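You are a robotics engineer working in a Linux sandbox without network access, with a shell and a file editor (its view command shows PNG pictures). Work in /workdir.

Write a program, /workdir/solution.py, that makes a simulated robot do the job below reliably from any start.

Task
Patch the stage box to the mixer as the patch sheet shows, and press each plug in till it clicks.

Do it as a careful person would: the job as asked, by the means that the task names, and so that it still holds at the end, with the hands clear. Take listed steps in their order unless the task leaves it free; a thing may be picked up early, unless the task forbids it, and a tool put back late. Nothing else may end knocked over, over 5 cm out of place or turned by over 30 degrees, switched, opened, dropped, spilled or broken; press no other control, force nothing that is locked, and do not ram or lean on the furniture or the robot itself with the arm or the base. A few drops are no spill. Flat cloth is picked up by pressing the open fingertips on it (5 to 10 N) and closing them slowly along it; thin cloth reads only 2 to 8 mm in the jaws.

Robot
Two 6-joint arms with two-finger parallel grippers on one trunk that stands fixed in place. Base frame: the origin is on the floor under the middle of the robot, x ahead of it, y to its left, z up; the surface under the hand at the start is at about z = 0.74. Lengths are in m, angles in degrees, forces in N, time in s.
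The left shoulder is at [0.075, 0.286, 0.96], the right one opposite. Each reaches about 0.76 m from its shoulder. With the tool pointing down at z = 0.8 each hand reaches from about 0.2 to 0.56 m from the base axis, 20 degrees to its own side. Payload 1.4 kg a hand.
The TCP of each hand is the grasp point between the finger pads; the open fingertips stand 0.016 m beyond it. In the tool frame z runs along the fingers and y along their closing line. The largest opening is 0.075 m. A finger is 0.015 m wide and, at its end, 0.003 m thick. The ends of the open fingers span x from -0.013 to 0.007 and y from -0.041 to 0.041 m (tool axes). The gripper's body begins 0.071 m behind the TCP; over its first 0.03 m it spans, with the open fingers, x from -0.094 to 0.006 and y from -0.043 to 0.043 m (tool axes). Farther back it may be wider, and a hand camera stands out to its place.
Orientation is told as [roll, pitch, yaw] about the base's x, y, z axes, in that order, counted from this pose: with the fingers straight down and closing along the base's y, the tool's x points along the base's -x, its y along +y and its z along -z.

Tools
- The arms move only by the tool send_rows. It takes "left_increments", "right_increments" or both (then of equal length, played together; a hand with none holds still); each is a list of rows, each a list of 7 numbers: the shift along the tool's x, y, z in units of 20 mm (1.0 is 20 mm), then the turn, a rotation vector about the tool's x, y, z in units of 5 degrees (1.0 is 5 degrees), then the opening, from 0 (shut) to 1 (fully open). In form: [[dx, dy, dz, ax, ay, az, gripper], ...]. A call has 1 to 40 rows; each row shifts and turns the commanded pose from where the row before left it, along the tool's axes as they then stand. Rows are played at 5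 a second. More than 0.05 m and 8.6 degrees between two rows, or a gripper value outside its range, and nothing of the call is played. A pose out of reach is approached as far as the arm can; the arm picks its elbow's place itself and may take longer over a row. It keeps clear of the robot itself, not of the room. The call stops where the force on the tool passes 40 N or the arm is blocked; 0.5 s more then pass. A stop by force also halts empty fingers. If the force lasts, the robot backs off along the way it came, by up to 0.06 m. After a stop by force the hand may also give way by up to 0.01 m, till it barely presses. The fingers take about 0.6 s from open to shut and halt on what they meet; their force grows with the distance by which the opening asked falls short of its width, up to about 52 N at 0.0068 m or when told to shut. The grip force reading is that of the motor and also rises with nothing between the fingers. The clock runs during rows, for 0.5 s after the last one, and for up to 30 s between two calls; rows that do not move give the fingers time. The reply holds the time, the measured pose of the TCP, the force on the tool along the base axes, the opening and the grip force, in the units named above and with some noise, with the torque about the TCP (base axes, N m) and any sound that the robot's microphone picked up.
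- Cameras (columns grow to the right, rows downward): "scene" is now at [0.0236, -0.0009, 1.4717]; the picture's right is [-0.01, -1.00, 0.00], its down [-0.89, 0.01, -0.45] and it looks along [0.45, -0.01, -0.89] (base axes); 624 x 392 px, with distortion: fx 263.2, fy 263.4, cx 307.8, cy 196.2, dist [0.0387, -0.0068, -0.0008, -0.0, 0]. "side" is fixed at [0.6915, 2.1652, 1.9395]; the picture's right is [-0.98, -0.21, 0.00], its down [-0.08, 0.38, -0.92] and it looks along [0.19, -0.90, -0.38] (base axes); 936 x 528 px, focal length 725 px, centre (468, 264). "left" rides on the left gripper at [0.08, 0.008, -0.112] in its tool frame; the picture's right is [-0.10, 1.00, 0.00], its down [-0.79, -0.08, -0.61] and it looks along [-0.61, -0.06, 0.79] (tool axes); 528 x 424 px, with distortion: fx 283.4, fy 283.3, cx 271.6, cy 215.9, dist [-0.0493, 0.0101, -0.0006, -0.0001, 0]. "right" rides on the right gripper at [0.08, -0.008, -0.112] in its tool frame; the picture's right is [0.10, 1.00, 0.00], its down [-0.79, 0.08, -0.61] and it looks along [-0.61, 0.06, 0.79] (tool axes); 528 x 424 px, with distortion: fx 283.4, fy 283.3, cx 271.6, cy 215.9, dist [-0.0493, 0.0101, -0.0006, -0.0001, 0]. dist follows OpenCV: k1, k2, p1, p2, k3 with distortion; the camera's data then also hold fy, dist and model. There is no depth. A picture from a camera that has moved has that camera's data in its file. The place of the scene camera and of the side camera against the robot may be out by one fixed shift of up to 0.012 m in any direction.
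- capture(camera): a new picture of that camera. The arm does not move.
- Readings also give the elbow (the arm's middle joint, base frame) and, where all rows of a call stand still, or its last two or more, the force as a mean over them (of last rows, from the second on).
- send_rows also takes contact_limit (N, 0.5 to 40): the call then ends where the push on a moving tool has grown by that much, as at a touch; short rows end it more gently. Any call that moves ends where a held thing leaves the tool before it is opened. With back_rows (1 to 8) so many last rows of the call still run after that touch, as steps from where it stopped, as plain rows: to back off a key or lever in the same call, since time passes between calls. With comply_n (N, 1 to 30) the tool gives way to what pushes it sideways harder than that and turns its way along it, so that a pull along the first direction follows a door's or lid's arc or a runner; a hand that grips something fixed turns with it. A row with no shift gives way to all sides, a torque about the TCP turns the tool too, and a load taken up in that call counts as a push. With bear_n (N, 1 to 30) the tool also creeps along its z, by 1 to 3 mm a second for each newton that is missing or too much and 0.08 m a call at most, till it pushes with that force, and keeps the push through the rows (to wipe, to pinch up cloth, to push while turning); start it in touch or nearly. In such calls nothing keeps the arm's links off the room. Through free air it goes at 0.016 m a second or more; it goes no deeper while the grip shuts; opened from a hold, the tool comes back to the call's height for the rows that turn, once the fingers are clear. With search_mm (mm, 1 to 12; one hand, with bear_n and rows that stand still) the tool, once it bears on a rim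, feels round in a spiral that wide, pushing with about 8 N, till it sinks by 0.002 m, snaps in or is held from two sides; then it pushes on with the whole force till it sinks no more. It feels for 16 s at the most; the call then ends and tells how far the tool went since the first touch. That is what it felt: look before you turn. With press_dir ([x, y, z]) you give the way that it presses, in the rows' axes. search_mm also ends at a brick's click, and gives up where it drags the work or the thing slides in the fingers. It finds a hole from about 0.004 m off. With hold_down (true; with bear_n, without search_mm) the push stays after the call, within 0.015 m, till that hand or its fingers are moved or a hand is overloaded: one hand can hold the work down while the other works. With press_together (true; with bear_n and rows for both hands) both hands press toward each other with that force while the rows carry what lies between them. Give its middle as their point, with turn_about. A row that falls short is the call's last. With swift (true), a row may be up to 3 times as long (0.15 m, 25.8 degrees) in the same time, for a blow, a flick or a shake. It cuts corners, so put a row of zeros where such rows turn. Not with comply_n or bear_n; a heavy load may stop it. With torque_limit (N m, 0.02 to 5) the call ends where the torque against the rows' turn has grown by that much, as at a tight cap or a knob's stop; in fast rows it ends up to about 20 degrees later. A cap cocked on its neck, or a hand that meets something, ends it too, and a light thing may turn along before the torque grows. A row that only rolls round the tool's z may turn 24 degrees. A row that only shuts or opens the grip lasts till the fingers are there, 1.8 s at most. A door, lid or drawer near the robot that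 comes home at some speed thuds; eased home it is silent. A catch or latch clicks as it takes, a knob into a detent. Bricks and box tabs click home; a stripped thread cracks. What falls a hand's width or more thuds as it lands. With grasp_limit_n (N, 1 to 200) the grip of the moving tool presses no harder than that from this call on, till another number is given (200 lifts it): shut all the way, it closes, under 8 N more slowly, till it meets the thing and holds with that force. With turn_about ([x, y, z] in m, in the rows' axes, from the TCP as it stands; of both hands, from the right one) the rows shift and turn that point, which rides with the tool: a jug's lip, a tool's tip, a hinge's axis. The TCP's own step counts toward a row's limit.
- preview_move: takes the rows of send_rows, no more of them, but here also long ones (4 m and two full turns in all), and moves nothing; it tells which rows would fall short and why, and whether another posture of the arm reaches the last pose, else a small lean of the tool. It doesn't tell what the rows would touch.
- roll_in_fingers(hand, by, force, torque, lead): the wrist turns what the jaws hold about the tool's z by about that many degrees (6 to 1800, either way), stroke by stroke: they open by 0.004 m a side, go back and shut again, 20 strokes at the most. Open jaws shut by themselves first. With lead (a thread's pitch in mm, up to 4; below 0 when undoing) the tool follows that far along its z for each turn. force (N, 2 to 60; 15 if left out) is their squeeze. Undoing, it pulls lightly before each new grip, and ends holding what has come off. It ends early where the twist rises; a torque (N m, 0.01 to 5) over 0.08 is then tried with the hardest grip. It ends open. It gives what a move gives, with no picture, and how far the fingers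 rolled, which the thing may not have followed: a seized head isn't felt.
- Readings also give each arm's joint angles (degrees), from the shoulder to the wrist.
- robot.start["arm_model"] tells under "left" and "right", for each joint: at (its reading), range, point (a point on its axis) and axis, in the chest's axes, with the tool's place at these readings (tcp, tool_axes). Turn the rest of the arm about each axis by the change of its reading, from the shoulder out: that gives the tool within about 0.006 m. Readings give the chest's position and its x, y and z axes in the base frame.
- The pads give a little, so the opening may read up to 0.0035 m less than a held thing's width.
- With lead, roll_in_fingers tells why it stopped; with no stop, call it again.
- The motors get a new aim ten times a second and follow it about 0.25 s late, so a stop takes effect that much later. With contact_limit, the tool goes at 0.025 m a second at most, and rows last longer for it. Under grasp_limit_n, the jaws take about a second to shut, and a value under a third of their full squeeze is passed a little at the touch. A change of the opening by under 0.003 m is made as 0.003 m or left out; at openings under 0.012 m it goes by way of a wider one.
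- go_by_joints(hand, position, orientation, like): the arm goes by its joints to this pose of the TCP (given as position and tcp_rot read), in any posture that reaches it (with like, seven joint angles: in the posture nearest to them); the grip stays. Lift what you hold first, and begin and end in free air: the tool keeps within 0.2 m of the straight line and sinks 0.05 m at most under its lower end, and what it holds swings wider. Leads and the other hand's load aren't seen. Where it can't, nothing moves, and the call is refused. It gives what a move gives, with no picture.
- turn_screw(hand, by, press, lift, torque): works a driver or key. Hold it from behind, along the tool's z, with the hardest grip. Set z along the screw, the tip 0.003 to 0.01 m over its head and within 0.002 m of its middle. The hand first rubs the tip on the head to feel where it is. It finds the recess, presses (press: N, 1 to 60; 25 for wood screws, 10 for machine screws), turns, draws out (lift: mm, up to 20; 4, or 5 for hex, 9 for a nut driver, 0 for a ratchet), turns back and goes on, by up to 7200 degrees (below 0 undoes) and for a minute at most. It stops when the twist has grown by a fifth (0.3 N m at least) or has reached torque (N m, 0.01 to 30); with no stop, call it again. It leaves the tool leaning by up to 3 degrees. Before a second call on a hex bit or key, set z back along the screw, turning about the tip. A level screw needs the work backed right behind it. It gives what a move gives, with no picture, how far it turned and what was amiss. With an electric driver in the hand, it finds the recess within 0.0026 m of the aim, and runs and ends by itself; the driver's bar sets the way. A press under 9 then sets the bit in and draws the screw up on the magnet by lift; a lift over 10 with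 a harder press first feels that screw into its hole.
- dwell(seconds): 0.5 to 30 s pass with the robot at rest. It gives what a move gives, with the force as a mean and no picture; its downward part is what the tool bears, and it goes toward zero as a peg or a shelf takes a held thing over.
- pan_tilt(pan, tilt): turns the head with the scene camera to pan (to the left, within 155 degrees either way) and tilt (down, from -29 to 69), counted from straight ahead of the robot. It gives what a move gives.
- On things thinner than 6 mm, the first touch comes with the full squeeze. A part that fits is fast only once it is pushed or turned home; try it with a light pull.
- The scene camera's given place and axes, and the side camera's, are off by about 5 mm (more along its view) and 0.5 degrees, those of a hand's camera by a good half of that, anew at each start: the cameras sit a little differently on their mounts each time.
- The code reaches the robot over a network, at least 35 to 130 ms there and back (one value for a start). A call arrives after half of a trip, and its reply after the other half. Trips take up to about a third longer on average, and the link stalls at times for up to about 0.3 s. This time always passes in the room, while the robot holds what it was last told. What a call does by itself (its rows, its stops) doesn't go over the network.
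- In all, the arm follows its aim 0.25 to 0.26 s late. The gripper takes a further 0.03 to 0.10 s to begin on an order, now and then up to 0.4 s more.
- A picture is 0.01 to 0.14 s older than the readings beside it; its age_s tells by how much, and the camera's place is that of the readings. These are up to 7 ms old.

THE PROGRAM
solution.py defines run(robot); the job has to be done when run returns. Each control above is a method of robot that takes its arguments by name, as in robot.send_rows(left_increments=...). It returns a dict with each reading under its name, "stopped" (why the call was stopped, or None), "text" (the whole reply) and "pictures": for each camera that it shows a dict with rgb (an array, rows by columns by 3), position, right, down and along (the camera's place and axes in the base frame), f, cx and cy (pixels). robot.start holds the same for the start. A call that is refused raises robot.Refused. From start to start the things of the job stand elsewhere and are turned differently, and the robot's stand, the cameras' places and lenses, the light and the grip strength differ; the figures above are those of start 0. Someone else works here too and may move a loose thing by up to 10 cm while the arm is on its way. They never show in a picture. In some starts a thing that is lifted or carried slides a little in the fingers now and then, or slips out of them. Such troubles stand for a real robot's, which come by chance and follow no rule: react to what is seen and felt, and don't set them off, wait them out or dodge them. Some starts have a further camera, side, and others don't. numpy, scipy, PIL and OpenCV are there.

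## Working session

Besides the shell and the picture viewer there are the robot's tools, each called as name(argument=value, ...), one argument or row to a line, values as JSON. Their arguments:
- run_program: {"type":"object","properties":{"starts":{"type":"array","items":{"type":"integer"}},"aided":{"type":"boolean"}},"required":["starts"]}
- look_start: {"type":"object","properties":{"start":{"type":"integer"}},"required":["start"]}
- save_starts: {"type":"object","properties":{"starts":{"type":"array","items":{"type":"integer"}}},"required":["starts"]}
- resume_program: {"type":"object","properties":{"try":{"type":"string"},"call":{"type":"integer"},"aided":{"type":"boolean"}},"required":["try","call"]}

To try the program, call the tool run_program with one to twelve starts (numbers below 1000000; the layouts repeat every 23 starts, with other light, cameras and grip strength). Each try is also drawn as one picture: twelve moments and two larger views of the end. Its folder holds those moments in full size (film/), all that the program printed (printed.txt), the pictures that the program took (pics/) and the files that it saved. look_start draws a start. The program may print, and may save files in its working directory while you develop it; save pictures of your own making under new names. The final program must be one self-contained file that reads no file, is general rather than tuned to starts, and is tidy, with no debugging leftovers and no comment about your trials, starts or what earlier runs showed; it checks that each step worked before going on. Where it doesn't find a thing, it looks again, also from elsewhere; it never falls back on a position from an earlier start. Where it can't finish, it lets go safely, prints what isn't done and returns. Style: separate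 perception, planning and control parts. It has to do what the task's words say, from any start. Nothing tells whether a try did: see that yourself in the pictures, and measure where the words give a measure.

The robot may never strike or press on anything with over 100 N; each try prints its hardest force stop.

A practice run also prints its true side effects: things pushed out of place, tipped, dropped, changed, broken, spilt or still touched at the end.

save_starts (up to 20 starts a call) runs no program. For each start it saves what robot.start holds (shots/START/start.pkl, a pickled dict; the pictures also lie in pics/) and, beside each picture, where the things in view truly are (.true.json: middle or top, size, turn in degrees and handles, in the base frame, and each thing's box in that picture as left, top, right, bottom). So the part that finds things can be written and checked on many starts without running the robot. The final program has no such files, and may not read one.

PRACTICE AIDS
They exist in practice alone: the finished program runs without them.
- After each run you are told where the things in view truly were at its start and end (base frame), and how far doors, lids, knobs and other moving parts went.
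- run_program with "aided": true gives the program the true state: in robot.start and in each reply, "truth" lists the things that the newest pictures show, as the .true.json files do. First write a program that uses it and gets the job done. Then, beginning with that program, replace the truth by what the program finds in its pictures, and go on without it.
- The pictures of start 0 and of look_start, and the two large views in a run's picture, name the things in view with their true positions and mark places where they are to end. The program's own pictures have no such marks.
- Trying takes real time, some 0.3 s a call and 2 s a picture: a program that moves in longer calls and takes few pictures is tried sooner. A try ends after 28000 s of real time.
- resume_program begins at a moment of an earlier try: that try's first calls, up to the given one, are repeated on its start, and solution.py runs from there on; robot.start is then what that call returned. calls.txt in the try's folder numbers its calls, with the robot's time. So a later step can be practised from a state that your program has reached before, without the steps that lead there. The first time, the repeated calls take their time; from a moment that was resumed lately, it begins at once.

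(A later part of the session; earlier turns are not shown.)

```bash
cd /workdir && sed -n 1,330p src/80_job.py
```

```text
# ======================================================================================================================
# The job
# ======================================================================================================================

CALIBRATION_VIEWS = [(0.26, (0, -5, 0)), (0.21, (-20, -30, -25)), (0.22, (15, 10, -70)), (0.22, (-15, 5, 35)),
                     (0.2, (10, -40, 10))]
INSPECTION_VIEWS = [(hand, orientation) for orientation in ((0, -25, -50), (0, -22, -15), (0, -12, -80)) for hand in HANDS]
END_ON, STEEP = 22 * DEG, 0.62
SOCKET_TRIES = [(0, None), (0, 14 * MM * Y), (1.5 * MM, -14 * MM * Y), (-1.5 * MM, 17 * MM * X), (3 * MM, -18 * MM * X),
                (-3 * MM, None)]


def odds_near(points, hint, spread):
    return (1 + (np.linalg.norm((points - hint)[:, :2], axis=1) / spread) ** 2) ** -2.0


class Plug:
    """One end of a lead: its socket, its last known pose, the odds of its stripe being on each side of that pose, and
    the lines of sight along which it has been found."""

    def __init__(self, colour, kind, socket_name):
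        self.colour, self.kind, self.panel = colour, kind, PANEL_OF[kind]
        self.index = SOCKET_NAMES[self.panel].index(socket_name)
        self.pose, self.odds, self.partner = None, np.ones(len(SIDES)), None
        self.sight_lines, self.seen_twice = [], False
        self.setbacks, self.hold_ups, self.failed_grasps, self.failed_meetings = 0, 0, [], []

    def __str__(self):
        return f"{self.colour} {self.kind} plug"

    def socket(self, calibration):
        return socket_pose(calibration.panel(self.panel), self.index)

    def middle(self):
        return apply(self.pose, 22 * MM * Z)

    def mismatch(self, fit):
        """Below 0 where a fit of the lead's colour looks like this end rather than the other."""
        looks = np.nan_to_num(fit.front - SILVER) * (10 if self.kind == "female" else -10)
        near = self.pose is not None and np.linalg.norm(fit.pose[:3, 3] - self.pose[:3, 3]) < 0.015
        return max(looks, -1.5) - 0.7 * near + 2 * (1 - fit.share)

    def note(self, fit, picture, afresh=False):
        """Takes in a fit, rolled to where the stripe most likely is after all that has been seen of it."""
        odds = stripe_evidence(picture, fit, self.colour)
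        if not afresh:
            odds *= np.roll(self.odds, round(step_between(fit.pose, unrolled(fit.pose, self.pose))[5] / SIDES[1]))
        best = (np.exp(3 * np.cos(SIDES - SIDES[:, None])) @ odds).argmax()
        if fit.with_stripe and np.cos(SIDES[best]) > 0.8:
            best = 0
        self.pose, self.odds = fit.pose @ frame(turn(SIDES[best] * Z)), np.maximum(np.roll(odds, -best) / odds.max(), 0.002)

    def note_find(self, fit, picture, table):
        """Takes in a fit from a search. Unless the plug lies on the table, one picture tells its distance poorly."""
        self.note(fit, picture, afresh=True)
        band = apply(fit.pose, AT_BAND[:3, 3])
        line = band, unit(band - picture.pose[:3, 3])
        change = crossing_shift(*line, self.sight_lines)
        self.sight_lines, self.seen_twice = self.sight_lines[-3:] + [line], change is not None
        if self.seen_twice and np.abs(apply(fit.pose, PLUG_SPINE)[:, 2] - table - PLUG_RADIUS).max() > 7 * MM:
            self.pose = frame(position=change) @ self.pose


class Job:
    """Carries out the patch, one plug after the other."""

    def __init__(self, robot):
        self.calibration = Calibration()
        self.arms = Arms(robot, self.calibration)
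        self.room = Room(self.calibration)
        self.plugs, self.random = [], np.random.default_rng(0)
        self.hand = self.held = self.leash = self.picked_at = None
        self.looks_in_vain, self.checked_panels = 0, set()

    # ---- getting about

    def posture(self, hand):
        return Posture(hand, self.arms.joints(hand), self.arms.opening(hand), self.held if hand == self.hand else None)

    def travel(self, hand, joints, opening=None, stride=3):
        """Goes to joint angles by a free way; the fingers are set first. An empty hand works free of a cord that has
        hooked on."""
        if np.abs(joints - self.arms.joints(hand)).max() < 1.5 * DEG and opening is None:
            return
        if opening is not None:
            self.arms.grip(hand, opening)
        for _ in range(6):
            if self.arms.travel(hand, self.route(hand, joints), stride):
                return
            if hand == self.hand:
                break
            self.give_way(hand)
            stride = 1
        raise HeldUp(hand)

    def route(self, hand, joints):
        load = (self.held, self.leash) if hand == self.hand else ()
        return plan_route(self.room, hand, self.arms.joints(hand), joints, self.arms.opening(hand), self.posture(OTHER[hand]), *load)

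    def give_way(self, hand):
        joints = plan_giving_way(self.room, hand, self.arms.tool(hand), self.arms.lags[hand], self.posture(OTHER[hand]), self.random)
        with suppress(Trouble):
            self.arms.travel(hand, self.route(hand, joints), 1)

    def travel_to(self, hand, pose, opening=None):
        joints, margin = solve_joints(hand, pose)
        if margin < 0.5 * DEG:
            raise Trouble(f"the {hand} hand cannot reach its place")
        self.travel(hand, joints, opening)

    def park(self, hand):
        self.travel(hand, PARKING[hand])

    def retire(self, hand):
        """Parks an empty hand warily; where it cannot get away, it rises a little and tries once more."""
        for _ in range(2):
            try:
                return self.travel(hand, PARKING[hand], stride=1)
            except Trouble:
                self.arms.move(hand, shift(z=0.05) @ self.arms.tool(hand))

    def view(self, hand, target, distance, orientation, opening=None):
        """A picture of a point, with the tool about at an orientation that is given as for the left hand."""
        self.park(OTHER[hand])
        rotation = tool_rotation(*np.multiply(orientation, (SIDE[hand], 1, SIDE[hand])))
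        self.travel(hand, plan_view(self.room, hand, np.asarray(target), distance, rotation, self.posture(OTHER[hand])), opening)
        return self.arms.picture(hand)

    def look_down(self, target, distance, wobble=0.0, slant=0.0):
        """A picture from above, by the nearer hand or by the one that holds a plug."""
        hand = self.hand or HANDS[int(target[1] < self.mixer_row()[1] / 2)]
        out = target - arm_base(hand)
        orientation = (0, 8 - slant, SIDE[hand] * np.arctan2(out[1], out[0]) / DEG) + self.random.normal(0, wobble, 3) * (1, 1, 2)
        return self.view(hand, target, distance, orientation, None if self.hand else FULL_OPENING)

    def places(self):
        """Points on the table and on the panels at which a plug might lie."""
        points = box_corners(np.arange(0.17, 0.7, 0.02), np.arange(-0.75, 0.75, 0.04), [0])
        points[:, 2] = self.room.ground(points) + PLUG_RADIUS
        return points[(self.room.sheet.gap(points) > 0) & (self.room.gap_to_panels(points) > 0.5 * PLUG_RADIUS)]

    def sweep(self, points, odds, count, wobble=0.0):
        """Yields pictures that cover more and more of some points, the likeliest first. What lies by a panel is easily
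        overlooked."""
        nearness = np.exp(-((points[:, None] - points) ** 2 @ (1, 1, 4)) / 0.07 ** 2)
        plainness = np.where(self.room.gap_to_panels(points) > 0.05, 0.98, 0.75)
        for _ in range(count):
            aim = (nearness @ odds).argmax()
            odds = odds * (1 - 0.6 * nearness[aim])
            try:
                picture = self.look_down(points[aim], 0.3, wobble)
            except Trouble:
                continue
            yield picture
            eye = picture.pose[:3, 3]
            seen = [picture.shows(points + 0.03 * way) for way in (X, -X, Y, -Y)] + [
                unit(eye - points)[:, 2] > STEEP, ~behind_panels(picture.panels, eye, points, 5 * MM), ~picture.under_cords(points)]
            odds = odds * (1 - plainness * np.all(seen, 0))

    # ---- the panels

    def mixer_row(self):
        """The middle of the mixer's sockets, as far as it is known yet."""
        for name, behind in zip(PANELS, (0, 0.12)):
            if name in self.calibration.place_of:
                return apply(self.calibration.panel(name), -behind * X)
        return np.array([0.4, -0.05, NOMINAL_TABLE + PANEL_HEIGHT])

    def note_panel(self, picture, name, fit, leeway):
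        """Takes in a panel's fit. If that is off by more than the leeway, the panel has been moved."""
        moved = name not in self.calibration.place_of or separation(self.calibration.panel(name), fit.pose)[0] > leeway
        self.calibration.add_sight(picture.hand, picture.read, picture.pose, name, fit, moved)

    def sight_panels(self, picture, leeway):
        """Looks for the panels anywhere in a picture."""
        fits = {name: find_panel(picture, name, self.calibration.table() + PANEL_HEIGHT) for name in PANELS}
        for name in filter(fits.get, PANELS):
            self.note_panel(picture, name, fits[name], leeway)
        if any(fits.values()):
            self.calibration.solve()

    def calibrate(self):
        """Shows the panels to each hand's camera from several sides."""
        for hand in HANDS:
            pictures = []
            for distance, orientation in CALIBRATION_VIEWS * 3:
                lost = len(pictures) > 0 and len(self.calibration.sights[hand]) < len(pictures)
                target = self.mixer_row() + (0.02, 0.02 * SIDE[hand], 0) + lost * self.random.uniform(-1, 1, 3) * (0.06, 0.15, 0)
                try:
                    pictures.append(self.view(hand, target, distance + 0.05 * lost, orientation, FULL_OPENING))
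                except Trouble:
                    continue
                self.sight_panels(pictures[-1], 0.045 if len(self.calibration.sights[hand]) < 5 else 0.02)
                if len(self.calibration.place_of) == len(PANELS):
                    self.room.keep_off_sheet()
                    if len(pictures) >= len(CALIBRATION_VIEWS) and len(self.calibration.sights[hand]) >= 6:
                        break
            else:
                raise Trouble(f"the {hand} hand's camera does not find the mixer and the stage box")
            self.calibration.mount_fits[hand] = fit_mount(hand, pictures)
            self.calibration.solve()

    def find_panel_again(self, name):
        """Looks ever farther round for a panel that may have been moved."""
        for wobble in (0, 8, 12, 16, 20, 20):
            target = apply(self.calibration.panel(name), -0.02 * X) + self.random.normal(0, wobble, 3) * (2 * MM, 6 * MM, 0)
            with suppress(Trouble):
                picture = self.look_down(target, 0.25 + 2 * MM * wobble, wobble)
                fit = find_panel(picture, name, self.calibration.table() + PANEL_HEIGHT, 48 * DEG)
                if fit and self.room.admits_panel(fit.pose):
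                    self.note_panel(picture, name, fit, 3 * MM)
                    self.calibration.solve()
                    return self.checked_panels.add(name)

    def panels_in_place(self, picture):
        """Checks the panels that a picture shows enough of, and looks for any that is not where it was."""
        for name in PANELS:
            fit = track_panel(picture, name, self.calibration.panel(name), 5 * MM, 2 * DEG)
            steep = unit(picture.pose[:3, 3] - fit.pose[:3, 3])[2] > 0.5
            if steep and fit.expected > 60 and (fit.share < 0.35 or separation(self.calibration.panel(name), fit.pose)[0] > 0.012):
                self.find_panel_again(name)

    # ---- the sheet

    def read_sheet(self):
        """Looks at the sheet till each of its cells has read the same twice, and lists the plugs that it calls for."""
        readings = {(row, column): [] for row in range(len(ROW_X)) for column in COLUMN_Y}
        target, sheet = apply(self.calibration.panel("stage box"), (0.2, 0, 0.07)), None
        for number in range(16):
            wobble = self.random.normal(0, min(number / 3, 1), 3)
            try:
                picture = self.view(HANDS[(number + 1) % 2], target + wobble * (0, 0.03 if sheet is not None else 0.1, 0.02),
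                                    0.38, (0, -46, 0) + 6 * wobble, FULL_OPENING)
            except Trouble:
                continue
            pose = find_sheet(picture, self.calibration.table())
            if pose is None:
                continue
            sheet = pose
            self.room.keep_off_sheet(sheet)
            for cell, texts in readings.items():
                texts += filter(None, [read_cell(picture, sheet, *cell)])
            unsure = unsure_cells(readings)
            if not unsure:
                break
            target = apply(sheet, np.mean([(ROW_X[row], 0.6 * COLUMN_Y[column], 0) for row, column in unsure], 0))
        else:
            raise Trouble("the patch sheet cannot be read")
        for row in range(len(ROW_X)):
            ends = [Plug(readings[row, "lead"][-1], kind, readings[row, PANEL_OF[kind]][-1]) for kind in KINDS]
            ends[0].partner, ends[1].partner = ends[::-1]
            self.plugs += ends

    # ---- finding plugs

    def loose_plugs(self):
        return [plug for plug in self.plugs if plug not in self.room.seated]

    def scan(self, picture, colours, near=None):
        """Notes the loose plugs of some colours that a picture shows (within 0.15 of a point), and returns them."""
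        found, table = [], self.calibration.table()

        def worth_trying(spot):
            return (-picture.rays([spot])[0, 2] > STEEP and all(picture.off_ray(spot, band) > 0.015 for band in seated)
                    and (near is None or picture.off_ray(spot, near) < 0.15))

        for colour in colours:
            seated = [apply(plug.socket(self.calibration), AT_BAND[:3, 3]) for plug in self.room.seated if plug.colour == colour]
            ends = [plug for plug in self.loose_plugs() if plug.colour == colour]
            least_score = 2.3 if any(end.setbacks for end in ends) else 2.8
            fits = find_plugs(picture, colour, None if ends[1:] else ends[0].kind, table, worth_trying, least_score) if ends else []
            fits = [fit for fit in fits if all(separation(fit.pose, plug.socket(self.calibration))[0] > 0.015 for plug in self.room.seated)]
            for plug, fit in sorted(((plug, fit) for plug in ends for fit in fits), key=lambda pair: pair[0].mismatch(pair[1])):
                if plug not in found and fit in fits and (plug.mismatch(fit) < 0 or len(ends) == 1):
                    plug.note_find(fit, picture, table)
                    found.append(plug)
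                    fits.remove(fit)
        return found

    def survey(self):
        points, beside_mixer = self.places(), apply(self.calibration.panel("mixer"), [(-0.07, y, 0) for y in (-0.29, 0.26, 0.4)])
        for picture in self.sweep(points, np.max([odds_near(points, hint, 0.15) for hint in beside_mixer], 0), 8):
            self.scan(picture, {plug.colour for plug in self.plugs if plug.pose is None})
            if all(plug.pose is not None for plug in self.plugs):
                break

    def look_closely(self, plug):
        """Looks where a plug is thought to lie, and at what lies round it. Returns whether it is there."""
        target = plug.middle()
        target[2] = min(target[2], self.room.ground(target) + 0.03)
        try:
            picture = self.look_down(target, 0.22, min(6 * plug.setbacks, 15), 35 * (abs(plug.pose[2, 2]) > 0.8))
        except Trouble:
            return False
        found = self.scan(picture, HUES, target)
        if plug not in found:
            fit = fit_plug(picture, plug.colour, plug.kind, plug.pose, springs(0.012, 10 * DEG, AT_BAND))
            other_end = plug.partner not in self.room.seated and plug.mismatch(fit) > plug.partner.mismatch(fit)
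            if fit.good() and fit.count > 30 and fit.score > 2 and not other_end:
                plug.note_find(fit, picture, self.calibration.table())
                found.append(plug)
        self.panels_in_place(picture)
        return plug in found and np.linalg.norm(plug.middle() - target) < 0.06

    def look_into_sockets(self, plugs):
        """Looks at plugs of one panel from side after side, till each is surely home in its socket. Returns how far above
        home each that is there stands."""
        name, sights, unsure = plugs[0].panel, {}, plugs
        for hand, orientation in INSPECTION_VIEWS:
            target = np.mean([apply(plug.socket(self.calibration), 0.015 * Z) for plug in unsure], 0)
            try:
                picture = self.view(hand, target, 0.22, orientation, FULL_OPENING)
            except Trouble:
                continue
            panel = track_panel(picture, name, self.calibration.panel(name), 5 * MM, 0.7 * DEG)
            if panel.share < 0.4:
                self.find_panel_again(name)
                continue
            for plug in unsure:
                sight = sight_in_socket(picture, plug.colour, plug.kind, socket_pose(panel.pose, plug.index))
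                if sight is not None:
                    sights.setdefault(plug, []).append(sight)
                    plug.pose = home_pose(plug.socket(self.calibration), plug.kind) @ stance_in_socket(sights[plug])[0]
            unsure = [plug for plug in unsure if plug not in sights or not surely_home(sights[plug])]
            if not unsure:
                break
        return {plug: stance_in_socket(sights[plug])[0][2, 3] for plug in sights}

    def locate(self, plug):
        """Ends with the plug's pose known from a close look, or else from two looks from farther off."""
```

```bash
cd /workdir && sed -n 329,810p src/80_job.py
```

```text
    def locate(self, plug):
        """Ends with the plug's pose known from a close look, or else from two looks from farther off."""
        if plug.pose is not None and separation(plug.pose, plug.socket(self.calibration))[0] < 0.04:
            height = self.look_into_sockets([plug]).get(plug, np.inf)
            self.room.seated += [plug] * int(height < RAISED)
            if height < np.inf:
                return
        for _ in range(2):
            before = plug.pose
            if before is not None and self.look_closely(plug):
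                return
            if plug.pose is before:
                break
        points, hints = self.places(), [end.middle() for end in (plug, plug.partner) if end.pose is not None] + [self.mixer_row()]
        odds = odds_near(points, hints[0], 0.1) + 0.02 + 0.15 * (np.abs(self.room.gap_to_panels(points - 0.02 * Z) - 0.03) < 0.03)
        if plug.partner in self.room.seated:
            odds *= np.clip((CORD_LENGTH + 0.08 - np.linalg.norm(points - plug.partner.middle(), axis=1)) / 0.2, 0, 1)
        looked_in_vain = False
        for picture in self.sweep(points, odds, 10, min(5 * plug.setbacks, 12)):
            if plug in self.scan(picture, [plug.colour]):
                if looked_in_vain and plug.seen_twice or self.look_closely(plug):
                    return
                looked_in_vain = True
        raise Trouble(f"the {plug} is nowhere to be seen")

    def refit(self, plug, picture, shifts, turns, about=AT_BAND, at_socket=False):
        """Follows a plug into a new picture; returns its pose with the roll it had, or None if it is not seen. At its
        socket its nose need not show, but its stripe has to while it is put in. Once in, the key keeps it from rolling."""
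        before, keyed = plug.pose, stands_in(plug.pose, plug.socket(self.calibration)) and not at_socket
        if abs(unit(picture.pose[:3, 3] - plug.middle()) @ before[:3, 2]) > np.cos(END_ON):
            return before
        fit = fit_plug(picture, plug.colour, plug.kind, before, springs(shifts, turns, about), not (at_socket or keyed))
        if not fit.good() or at_socket and not fit.with_stripe:
            return None
        if keyed:
            plug.pose = unrolled(fit.pose, before)
        else:
            plug.note(fit, picture)
        return unrolled(fit.pose, before)

    # ---- handling a plug

    def trailed(self, plug, point):
        """Where a plug's tail will be once the other end of its cord has been taken to a point."""
        tail = apply(plug.pose, TAIL * Z)
        slack = np.sqrt(max((CORD_LENGTH - 0.06) ** 2 - (point[2] - tail[2]) ** 2, 0.01))
        way = (point - tail) * (1, 1, 0)
        return tail + unit(way) * max(np.linalg.norm(way) - slack, 0)

    def planner(self, plug):
        partner, socket = plug.partner, plug.socket(self.calibration)
        if partner in self.room.seated:
            point, spare = apply(partner.socket(self.calibration), TAIL * Z), 0.09 + 0.015 * min(plug.setbacks, 4)
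        else:
            point, spare = self.trailed(plug if partner.pose is None else partner, apply(socket, (TAIL + 0.03) * Z)), 0.05
        self.leash = Leash(point, CORD_LENGTH - spare)
        return GraspPlanner(self.room, socket, self.leash, plug.setbacks, plug.failed_meetings)

    def neighbours(self, *plugs):
        others = [other for other in self.loose_plugs() if other not in plugs and other.pose is not None]
        return np.array([apply(other.pose, PLUG_SPINE) for other in others]).reshape(-1, 3)

    def in_hand(self):
        """The held plug's pose."""
        return self.arms.tool(self.hand) @ inverse(self.held)

    def check_grip(self, plug):
        if not self.arms.holds_plug(self.hand):
            raise Trouble(f"the {plug} is not in the {self.hand} hand")

    def study_grasp(self, plug, at_socket=False):
        """Sees how the plug sits in the hand that holds it, and returns the picture. Behind a cord it is not taken to
        have slipped far."""
        self.check_grip(plug)
        picture = self.arms.picture(self.hand)
        plug.pose = picture.tool @ inverse(self.held)
        across = unit(self.held[:3, 1] * (1, 1, 0))
        pinch = frame(np.c_[np.cross(across, Z), across, Z], self.held[2, 3] * Z)
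        hidden = at_socket and picture.under_cords(apply(plug.pose, PLUG_SPINE[1:]), plug.colour).any()
        for give in (0.8,) if hidden else (2.5, 7):
            seen = self.refit(plug, picture, (give * MM, MM, give * MM), (2 * DEG, 2.4 * give * DEG, 10 * DEG), pinch, at_socket)
            if seen is not None:
                break
        self.held, self.looks_in_vain = inverse(plug.pose) @ picture.tool, self.looks_in_vain + 1 if seen is None else 0
        return picture

    def close_in(self, plug, hand, planned, grasp, seen):
        """From the backed-off pose, takes the open fingers round a plug, with its roll as planned, and shuts them. The
        hand looks once more on the way, and must have seen the plug at least once."""
        self.arms.settle(hand, unrolled(plug.pose, planned) @ grasp @ shift(z=-22 * MM), 2 * MM, tries=2)
        if self.refit(plug, self.arms.picture(hand), (2 if seen else 4) * MM, (2 * DEG, 2 * DEG, 10 * DEG)) is None and not seen:
            raise Trouble(f"the {hand} hand does not see the {plug}")
        self.arms.settle(hand, unrolled(plug.pose, planned) @ grasp, 1.2 * MM, tries=3)
        self.arms.grip(hand, 0)

    def let_go(self, hand):
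        if hand == self.hand:
            self.hand = self.held = None
        shut_on = self.arms.opening(hand) if self.arms.grips[hand] == 0 else 0
        self.arms.grip(hand, max(self.arms.grips[hand], np.clip(shut_on + 13 * MM, LEAVING_OPENING, FULL_OPENING)))
        self.arms.move(hand, self.arms.tool(hand) @ shift(z=-BACK_OFF))

    def pull_aside(self, plug, hand, way):
        """Lifts a plug by its pinched cord and lays it down again, nose first, a level shift away."""
        start, tail = self.arms.tool(hand), unit(plug.pose[:3, 2] * (1, 1, 0))
        down = way + (self.calibration.table() + PLUG_RADIUS + 5 * MM - apply(plug.pose, TAIL * Z)[2]) * Z
        high = (self.calibration.table() + 0.13 - start[2, 3]) * Z
        for offset in (high, high + way - 0.05 * tail, down + 0.06 * Z - 0.05 * tail, down):
            self.arms.move(hand, frame(position=offset) @ start)
        plug.pose = frame(position=down) @ plug.pose
        self.let_go(hand)

    def stretch(self, plug, way, **options):
        """Shifts the held plug as far along a way as a seated other end lets it. Returns whether it got there."""
        tool, shares = self.arms.tool(self.hand), np.linspace(1, 0, 21)
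        tails = apply(self.in_hand(), TAIL * Z) + shares[:, None] * way
        free = (np.linalg.norm(tails - self.leash.point, axis=1) < self.leash.length) | (plug.partner not in self.room.seated)
        return self.arms.move(self.hand, frame(position=(shares * free).max() * way) @ tool, stride=2, **options)

    def tug(self, plug):
        """Draws the held plug outward, harder than usual, to free a cord that is caught under a panel's edge."""
        self.check_grip(plug)
        mixer = self.calibration.panel("mixer")
        now, picked = apply(inverse(mixer), np.array([self.arms.tool(self.hand)[:3, 3], self.picked_at]))
        goal = np.array([picked[0] - 0.05, np.sign(picked[1]) * max(0.3, abs(picked[1]) + 0.05), max(now[2], 0.01)])
        self.stretch(plug, mixer[:3, :3] @ (goal - now), leeway=0.06)

    def free_cord(self, plug):
        """Tries in turn to lift the held plug's cord off what it has caught on, to tug it free, and to turn the hand
        out of a cord."""
        plug.hold_ups += 1
        toward_catch = 0.06 * unit(self.arms.lags[self.hand][0]) * (1, 1, 0)
        self.park(OTHER[self.hand])
        rise = self.calibration.table() + 0.33 - self.arms.tool(self.hand)[2, 3]
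        if plug.hold_ups % 3 == 1:
            self.stretch(plug, toward_catch + rise * Z, leeway=0.025)
        elif plug.hold_ups % 3 == 2:
            self.tug(plug)
        else:
            self.give_way(self.hand)

    def pick(self, plug):
        self.locate(plug)
        if plug in self.room.seated:
            return
        planner, neighbours = self.planner(plug), self.neighbours(plug)
        options = planner.picks(plug.pose, neighbours, plug.failed_grasps)
        if not options:
            raise Trouble(f"no hand can take the {plug} where it lies")
        _, hand, grasp, opening = options[0]
        self.park(OTHER[hand])
        self.travel_to(hand, plug.pose @ grasp @ shift(z=-BACK_OFF), opening)
        plug.failed_grasps.append(grasp)
        pose = plug.pose
        seen = self.refit(plug, self.arms.picture(hand), 4 * MM, (4 * DEG, 4 * DEG, 15 * DEG))
        self.close_in(plug, hand, pose, grasp, seen is not None)
        if holds_cord(grasp):
            return self.pull_aside(plug, hand, planner.way_aside(plug.pose, neighbours))
        self.hand, self.held, self.picked_at = hand, inverse(plug.pose) @ self.arms.tool(hand), plug.middle()
        self.check_grip(plug)
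        if stands_in(pose, planner.socket, 0.01):
            return self.press_again(plug)
        if not stands_in(pose, planner.socket) and not self.arms.move(hand, shift(z=0.06) @ self.arms.tool(hand)):
            self.tug(plug)
        self.study_grasp(plug)
        plug.failed_grasps.clear()
        if not stands_in(pose, planner.socket) and self.may_be_entwined(plug):
            self.lift_clear(plug, planner)

    def may_be_entwined(self, plug):
        """Whether a lead that is not begun lies on the same side as the loose end of one that is."""
        return plug.partner not in self.room.seated and any(
            end.partner in self.room.seated and self.off_mixer(end) * self.off_mixer(plug) > 0 for end in self.loose_plugs())

    def lift_clear(self, plug, planner):
        """Lifts a whole lead till all other cords have slid off it, and lays its other end down again clear of them."""
        side, neighbours = np.sign(self.off_mixer(plug)), self.neighbours(plug, plug.partner)
        top = planner.hoist(self.hand, self.held, plug.pose, planner.landing_place(side, neighbours))
        if top is not None:
            self.travel(self.hand, top)
            cords = cord_points(self.arms.overview(), self.calibration.table())
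            plug.partner.pose = planner.landing_place(side, neighbours, cords)
            for joints in planner.lowering(self.hand, self.held, self.in_hand(), plug.partner.pose):
                self.travel(self.hand, joints)
            plug.pose = self.in_hand()

    def put_down(self, plug):
        hand = self.hand
        pose = self.planner(plug).resting_place(hand, self.held, self.in_hand(), self.neighbours(plug))
        self.travel_to(hand, shift(z=0.03) @ pose @ self.held)
        self.arms.move(hand, pose @ self.held)
        plug.pose = pose
        self.let_go(hand)

    def hand_over(self, plug, planner):
        giver, taker, near = self.hand, OTHER[self.hand], None
        for _ in range(4):
            grasp, near = planner.next_hand_over(giver, self.held, near)
            plug.failed_meetings = planner.failed_meetings + [near]
            self.park(taker)
            self.travel_to(giver, near @ self.held)
            self.study_grasp(plug)
            self.travel_to(taker, unrolled(plug.pose, near) @ grasp @ shift(z=-BACK_OFF), TAKING_OPENING)
            seen = self.refit(plug, self.arms.picture(taker), 5 * MM, (3 * DEG, 3 * DEG, 15 * DEG))
            if seen is not None:
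                self.held = inverse(plug.pose) @ seen @ self.held
            pose = unrolled(plug.pose, near)
            roll = inverse(pose) @ plug.pose
            if planner.cost_to_go(taker, inverse(roll) @ grasp) < planner.cost_to_go(taker, grasp) + 0.8:
                break
            near = near @ roll
        self.close_in(plug, taker, pose, grasp, seen is not None)
        if not self.arms.holds_plug(taker):
            raise Trouble(f"the {taker} hand missed the {plug}")
        self.hand, self.held = taker, inverse(plug.pose) @ self.arms.tool(taker)
        plug.failed_meetings.pop()
        self.let_go(giver)
        self.travel(giver, PARKING[giver], stride=2)
        self.study_grasp(plug)

    # ---- plugging in

    def sight_socket(self, plug):
        """Sees the held plug and its socket in one picture. Returns the socket's pose and where the nose's tip is in it.
        A poor fit of the panel is put down to plugs and cords in the way only once the panel's place has been checked."""
        picture, checked = self.study_grasp(plug, at_socket=True), plug.panel in self.checked_panels
        fit = track_panel(picture, plug.panel, self.calibration.panel(plug.panel), 3.5 * MM, 0.7 * DEG)
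        if fit.count < 20 or fit.share < (0.3 if checked else 0.65) or not checked and off_by_a_socket(picture, plug.panel, fit):
            raise PanelMoved(f"the {plug.panel} is not where it was")
        socket, nose = socket_pose(fit.pose, plug.index), NOSE_LENGTH[plug.kind]
        tip = apply(inverse(socket) @ plug.pose, -nose * Z)
        if self.looks_in_vain >= (1 if tip[2] < -nose - 5 * MM else 8):
            raise PlugSwung(f"the {plug} is out of sight in the fingers")
        return socket, tip

    def hover(self, plug, socket, height):
        back, nose = inverse(self.held), NOSE_LENGTH[plug.kind]
        if separation(socket, self.in_hand())[1] > 25 * DEG:
            raise Trouble(f"the {plug} has turned in the fingers")
        self.arms.settle(self.hand, socket @ shift(z=nose + height) @ self.held, 0.7 * MM, apply(back, -nose * Z), back[:3, 2], 7)

    def line_up(self, plug, aside, detour):
        """Brings the nose just over its socket, or a little aside. By a detour it comes in low, to push away a cord that
        lies there. Returns the pose of that place, or None if the nose is kept away from it."""
        self.hover(plug, self.sight_socket(plug)[0], 8 * MM)
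        socket = self.sight_socket(plug)[0]
        for height in () if detour is None else (8 * MM, 2 * MM):
            self.arms.move(self.hand, socket @ shift(*detour) @ shift(z=NOSE_LENGTH[plug.kind] + height) @ self.held, 0.3)
        for _ in range(3):
            self.hover(plug, socket @ shift(*aside), 2.3 * MM)
            socket, tip = self.sight_socket(plug)
            if np.linalg.norm(tip[:2] - aside) < 1.3 * MM:
                break
        return socket @ shift(*aside) if np.linalg.norm(tip[:2] - aside) < 4.5 * MM else None

    def press(self, plug, socket, held, depth, force):
        """Presses the plug along its socket. Returns whether the hand has stayed over it, as far as the arm's give allows,
        and was not stopped."""
        nose = NOSE_LENGTH[plug.kind]
        pose, tip = socket @ shift(z=nose - depth) @ held, apply(inverse(held), -nose * Z)
        if not self.arms.push(self.hand, self.room.pushing_aim(self.hand, pose, tip, -force * Z)[0]):
            return False
        astray = step_between(socket, self.arms.tool(self.hand) @ inverse(held))
        return np.linalg.norm(astray[:2]) < (5 + 0.35 * force) * MM and np.linalg.norm(astray[3:]) < (6 + 0.15 * force) * DEG

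    def nose_enters(self, plug, socket, held):
        """Presses lightly and sees whether the nose has sunk into the socket's middle; in doubt a little harder."""
        self.press(plug, socket, held, 2 * MM, 3)
        for force, enough in ((8, 0.8 * MM), (12, 0.3 * MM)):
            self.press(plug, socket, held, 2 * MM, force)
            if self.arms.clicked:
                return True
            tip = self.sight_socket(plug)[1]
            entry = -tip[2] - np.linalg.norm(tip[:2]) / 2
            if abs(entry) > enough:
                return entry > 0
        return False

    def bear_down(self, plug, socket, held):
        """Presses ever harder till the plug clicks, and eases off in two steps, as the arm springs back from the first.
        Returns the force that it came to."""
        nose = NOSE_LENGTH[plug.kind]
        for force in range(10, 41, 4):
            if self.arms.clicked or not self.press(plug, socket, held, nose, force):
                break
        self.arms.relax(self.hand)
        self.arms.relax(self.hand)
        self.press(plug, socket, held, nose, 0)
        return force

    def drive_home(self, plug, socket, held):
        """Presses on a plug whose nose has entered. Returns whether it is home, by its click or else by its looks."""
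        for _ in range(3):
            force = self.bear_down(plug, socket, held)
            if self.arms.clicked:
                return True
            (socket, tip), held = self.sight_socket(plug), self.held
            if force > 30 and not self.looks_in_vain and np.linalg.norm(tip + (HOME_DEPTH[plug.kind] + MM) * Z) < 3 * MM:
                return True
            if tip[2] > -4 * MM or np.linalg.norm(tip[:2]) > 5 * MM or self.looks_in_vain:
                break
        return False

    def try_socket(self, plug, aside, detour):
        """Lines the plug up and, if its nose enters, drives it home. Returns whether it is home."""
        socket = self.line_up(plug, aside, detour)
        if socket is None:
            return False
        nose, held = NOSE_LENGTH[plug.kind], self.held
        self.arms.move(self.hand, socket @ shift(z=nose - 1.5 * MM) @ held, 0.1)
        if self.nose_enters(plug, socket, held) and self.drive_home(plug, socket, held):
            return True
        self.press(plug, socket, held, 0, 0)
        self.arms.move(self.hand, socket @ shift(z=nose + 0.01) @ held, 0.3)
        return False

    def find_way_in(self, plug, planner):
        self.park(OTHER[self.hand])
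        self.travel(self.hand, planner.upright_place(self.hand, self.held, plug.pose))
        self.study_grasp(plug)
        if planner.insertion_cost(self.hand, self.held) == np.inf:
            raise Trouble(f"the {plug} has turned in the fingers")
        self.travel_to(self.hand, plug.socket(self.calibration) @ shift(z=NOSE_LENGTH[plug.kind] + 0.02) @ self.held)
        if not any(self.try_socket(plug, aside * unit(self.held[:2, 2]), detour) for aside, detour in SOCKET_TRIES):
            raise Trouble(f"the {plug} does not go in")

    def insert(self, plug, planner):
        hand, socket = self.hand, plug.socket(self.calibration)
        self.arms.clicked = False
        if stands_in(plug.pose, socket):
            self.checked_panels.add(plug.panel)
        try:
            if not (stands_in(plug.pose, socket) and self.drive_home(plug, self.sight_socket(plug)[0], self.held)):
                self.find_way_in(plug, planner)
        except Trouble as trouble:
            if self.arms.holds_plug(hand) and separation(self.in_hand(), socket)[0] < 0.03:
                self.arms.move(hand, shift(z=0.03) @ self.arms.tool(hand), 0.3)
            if isinstance(trouble, PanelMoved):
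                self.find_panel_again(plug.panel)
            raise
        self.leave_seated(plug)

    def press_again(self, plug):
        """Presses home a plug that has risen in its socket. That gives no second click, so the next inspection tells."""
        nose, self.arms.clicked = NOSE_LENGTH[plug.kind], False
        upright = frame(plug.socket(self.calibration)[:3, :3], apply(self.in_hand(), -nose * Z)) @ shift(z=nose)
        self.bear_down(plug, upright, self.held)
        self.leave_seated(plug)

    def leave_seated(self, plug):
        hand = self.hand
        self.room.seated.append(plug)
        self.checked_panels.clear()
        if plug.partner.pose is not None and plug.partner not in self.room.seated:
            plug.partner.pose = frame(position=self.leash.point - apply(plug.partner.pose, TAIL * Z)) @ plug.partner.pose
        self.let_go(hand)
        self.travel(hand, PARKING[hand], stride=1)

    # ---- the whole job

    def advance(self, plug):
        """Takes the next step toward a plug's socket."""
        if self.hand is None:
            return self.pick(plug)
        planner = self.planner(plug)
        cost_to_go = planner.cost_to_go(self.hand, self.held)
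        if stands_in(plug.pose, planner.socket) or planner.insertion_cost(self.hand, self.held) < max(3.5, cost_to_go + 0.5):
            return self.insert(plug, planner)
        if cost_to_go < np.inf:
            return self.hand_over(plug, planner)
        self.put_down(plug)

    def recover(self, plug, trouble):
        """Draws back each hand that does not hold the plug, frees a cord that has caught, and lays down a plug that has
        swung round."""
        if self.hand is not None:
            plug.pose = self.in_hand()
        for hand in HANDS:
            if hand != self.hand or not self.arms.holds_plug(hand):
                if self.arms.grips[hand] < FULL_OPENING and np.abs(self.arms.joints(hand) - PARKING[hand]).max() > 3 * DEG:
                    self.let_go(hand)
                self.retire(hand)
        with suppress(Trouble):
            if isinstance(trouble, HeldUp) and trouble.hand == self.hand:
                self.free_cord(plug)
            if isinstance(trouble, PlugSwung) and self.hand is not None:
                self.put_down(plug)

    def patch(self, plug):
        """Works on a plug till it is in, or till it lies on the table after some setbacks."""
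        limit, in_hand = plug.setbacks + 3, 0
        for steps in range(40):
            if plug in self.room.seated or self.hand is None and (plug.setbacks >= limit or steps >= 12):
                return
            try:
                in_hand = 0 if self.hand is None else in_hand
                if self.hand and (in_hand % 4 == 3 or steps >= 16):
                    self.put_down(plug)
                else:
                    self.advance(plug)
            except Trouble as trouble:
                print(f"{plug}: {trouble}")
                plug.setbacks, in_hand = plug.setbacks + 1, in_hand + 1
                self.recover(plug, trouble)
        raise Trouble(f"the {plug} can be neither plugged in nor put down")

    def off_mixer(self, plug):
        """How far to the left of the mixer's middle a plug's lead lies, as far as that is known."""
        ends = [end.middle() for end in (plug, plug.partner) if end.pose is not None and end not in self.room.seated]
        return apply(inverse(self.calibration.panel("mixer")), np.mean(ends, 0))[1] if ends else 0

    def crosses_row(self, female):
        """Whether a stage box plug's cord lies along most of the box for as long as its other end is loose."""
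        return np.sign(self.off_mixer(female)) * SOCKET_Y[female.index] < -0.03

    def awkwardness(self, plug):
        """The sort key for what to do next. The stage box is filled first, while no plug stands before it and no slack
        lies on it, and no cord is drawn over a lead that is not begun. The mixer ends follow from the topmost cord down;
        only a cord that lies along the box is taken off it at once."""
        if plug.kind == "male":
            begun = plug.partner in self.room.seated
            stage, rest = 0 if begun and self.crosses_row(plug.partner) else 2, [-self.room.seated.index(plug.partner) if begun else 1]
        else:
            others = [other for other in self.loose_plugs() if other.kind == "female" and other is not plug]
            in_the_way = sum(0 < self.off_mixer(other) * self.off_mixer(plug) < self.off_mixer(plug) ** 2 for other in others)
            under_slack = sum((other.index - plug.index) * (other.index - plug.partner.index) <= 0 for other in others)
            stage, rest = 1, [plug.pose is None, in_the_way, self.crosses_row(plug) * (1 + under_slack)]
        return plug.setbacks // 6, stage, plug.setbacks // 3, *rest

    def patch_all(self):
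        for _ in range(6 * len(self.plugs)):
            waiting = [plug for plug in self.loose_plugs() if plug.setbacks < 12]
            if waiting:
                self.patch(min(waiting, key=self.awkwardness))
            if self.arms.popped:
                self.inspect()

    def inspect(self):
        """Looks at all plugs that were put in. Those that stand raised count as loose again, and so do those that are
        not to be seen after a plug was heard to pop out. Returns whether all are still home."""
        unseen, self.arms.popped, amiss = np.inf if self.arms.popped else 0, False, []
        for name in PANELS:
            plugs = [plug for plug in self.room.seated if plug.panel == name]
            heights = self.look_into_sockets(plugs) if plugs else {}
            amiss += [plug for plug in plugs if heights.get(plug, unseen) > RAISED]
        for plug in amiss:
            print(f"{plug}: not home in its socket")
            self.room.seated.remove(plug)
        return not amiss

    def work(self):
        self.calibrate()
        self.read_sheet()
        self.survey()
        for _ in range(3):
            self.patch_all()
            if self.inspect():
                break

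    def withdraw(self):
        """Lets go, low over the table, of what a hand may still hold, and takes both hands out of the way."""
        if self.hand is not None:
            tool = self.arms.tool(self.hand)
            drop = max(tool[2, 3] - self.room.ground(tool[:3, 3]) - 0.04, 0)
            self.arms.move(self.hand, shift(z=-drop) @ tool, contact_limit=15)
            self.let_go(self.hand)
        for hand in HANDS * 2:
            self.retire(hand)


def run(robot):
    job = Job(robot)
    for step in (job.work, job.withdraw):
        try:
            step()
        except Trouble as trouble:
            print(f"Given up: {trouble}")
    undone = [f"the {plug} is not in {plug.panel} socket {SOCKET_NAMES[plug.panel][plug.index]}" for plug in job.loose_plugs()]
    if undone or not job.plugs:
        print("Not done:", "; ".join(undone) or "no lead is patched")
    else:
        print("All leads are patched as the sheet shows.")
```

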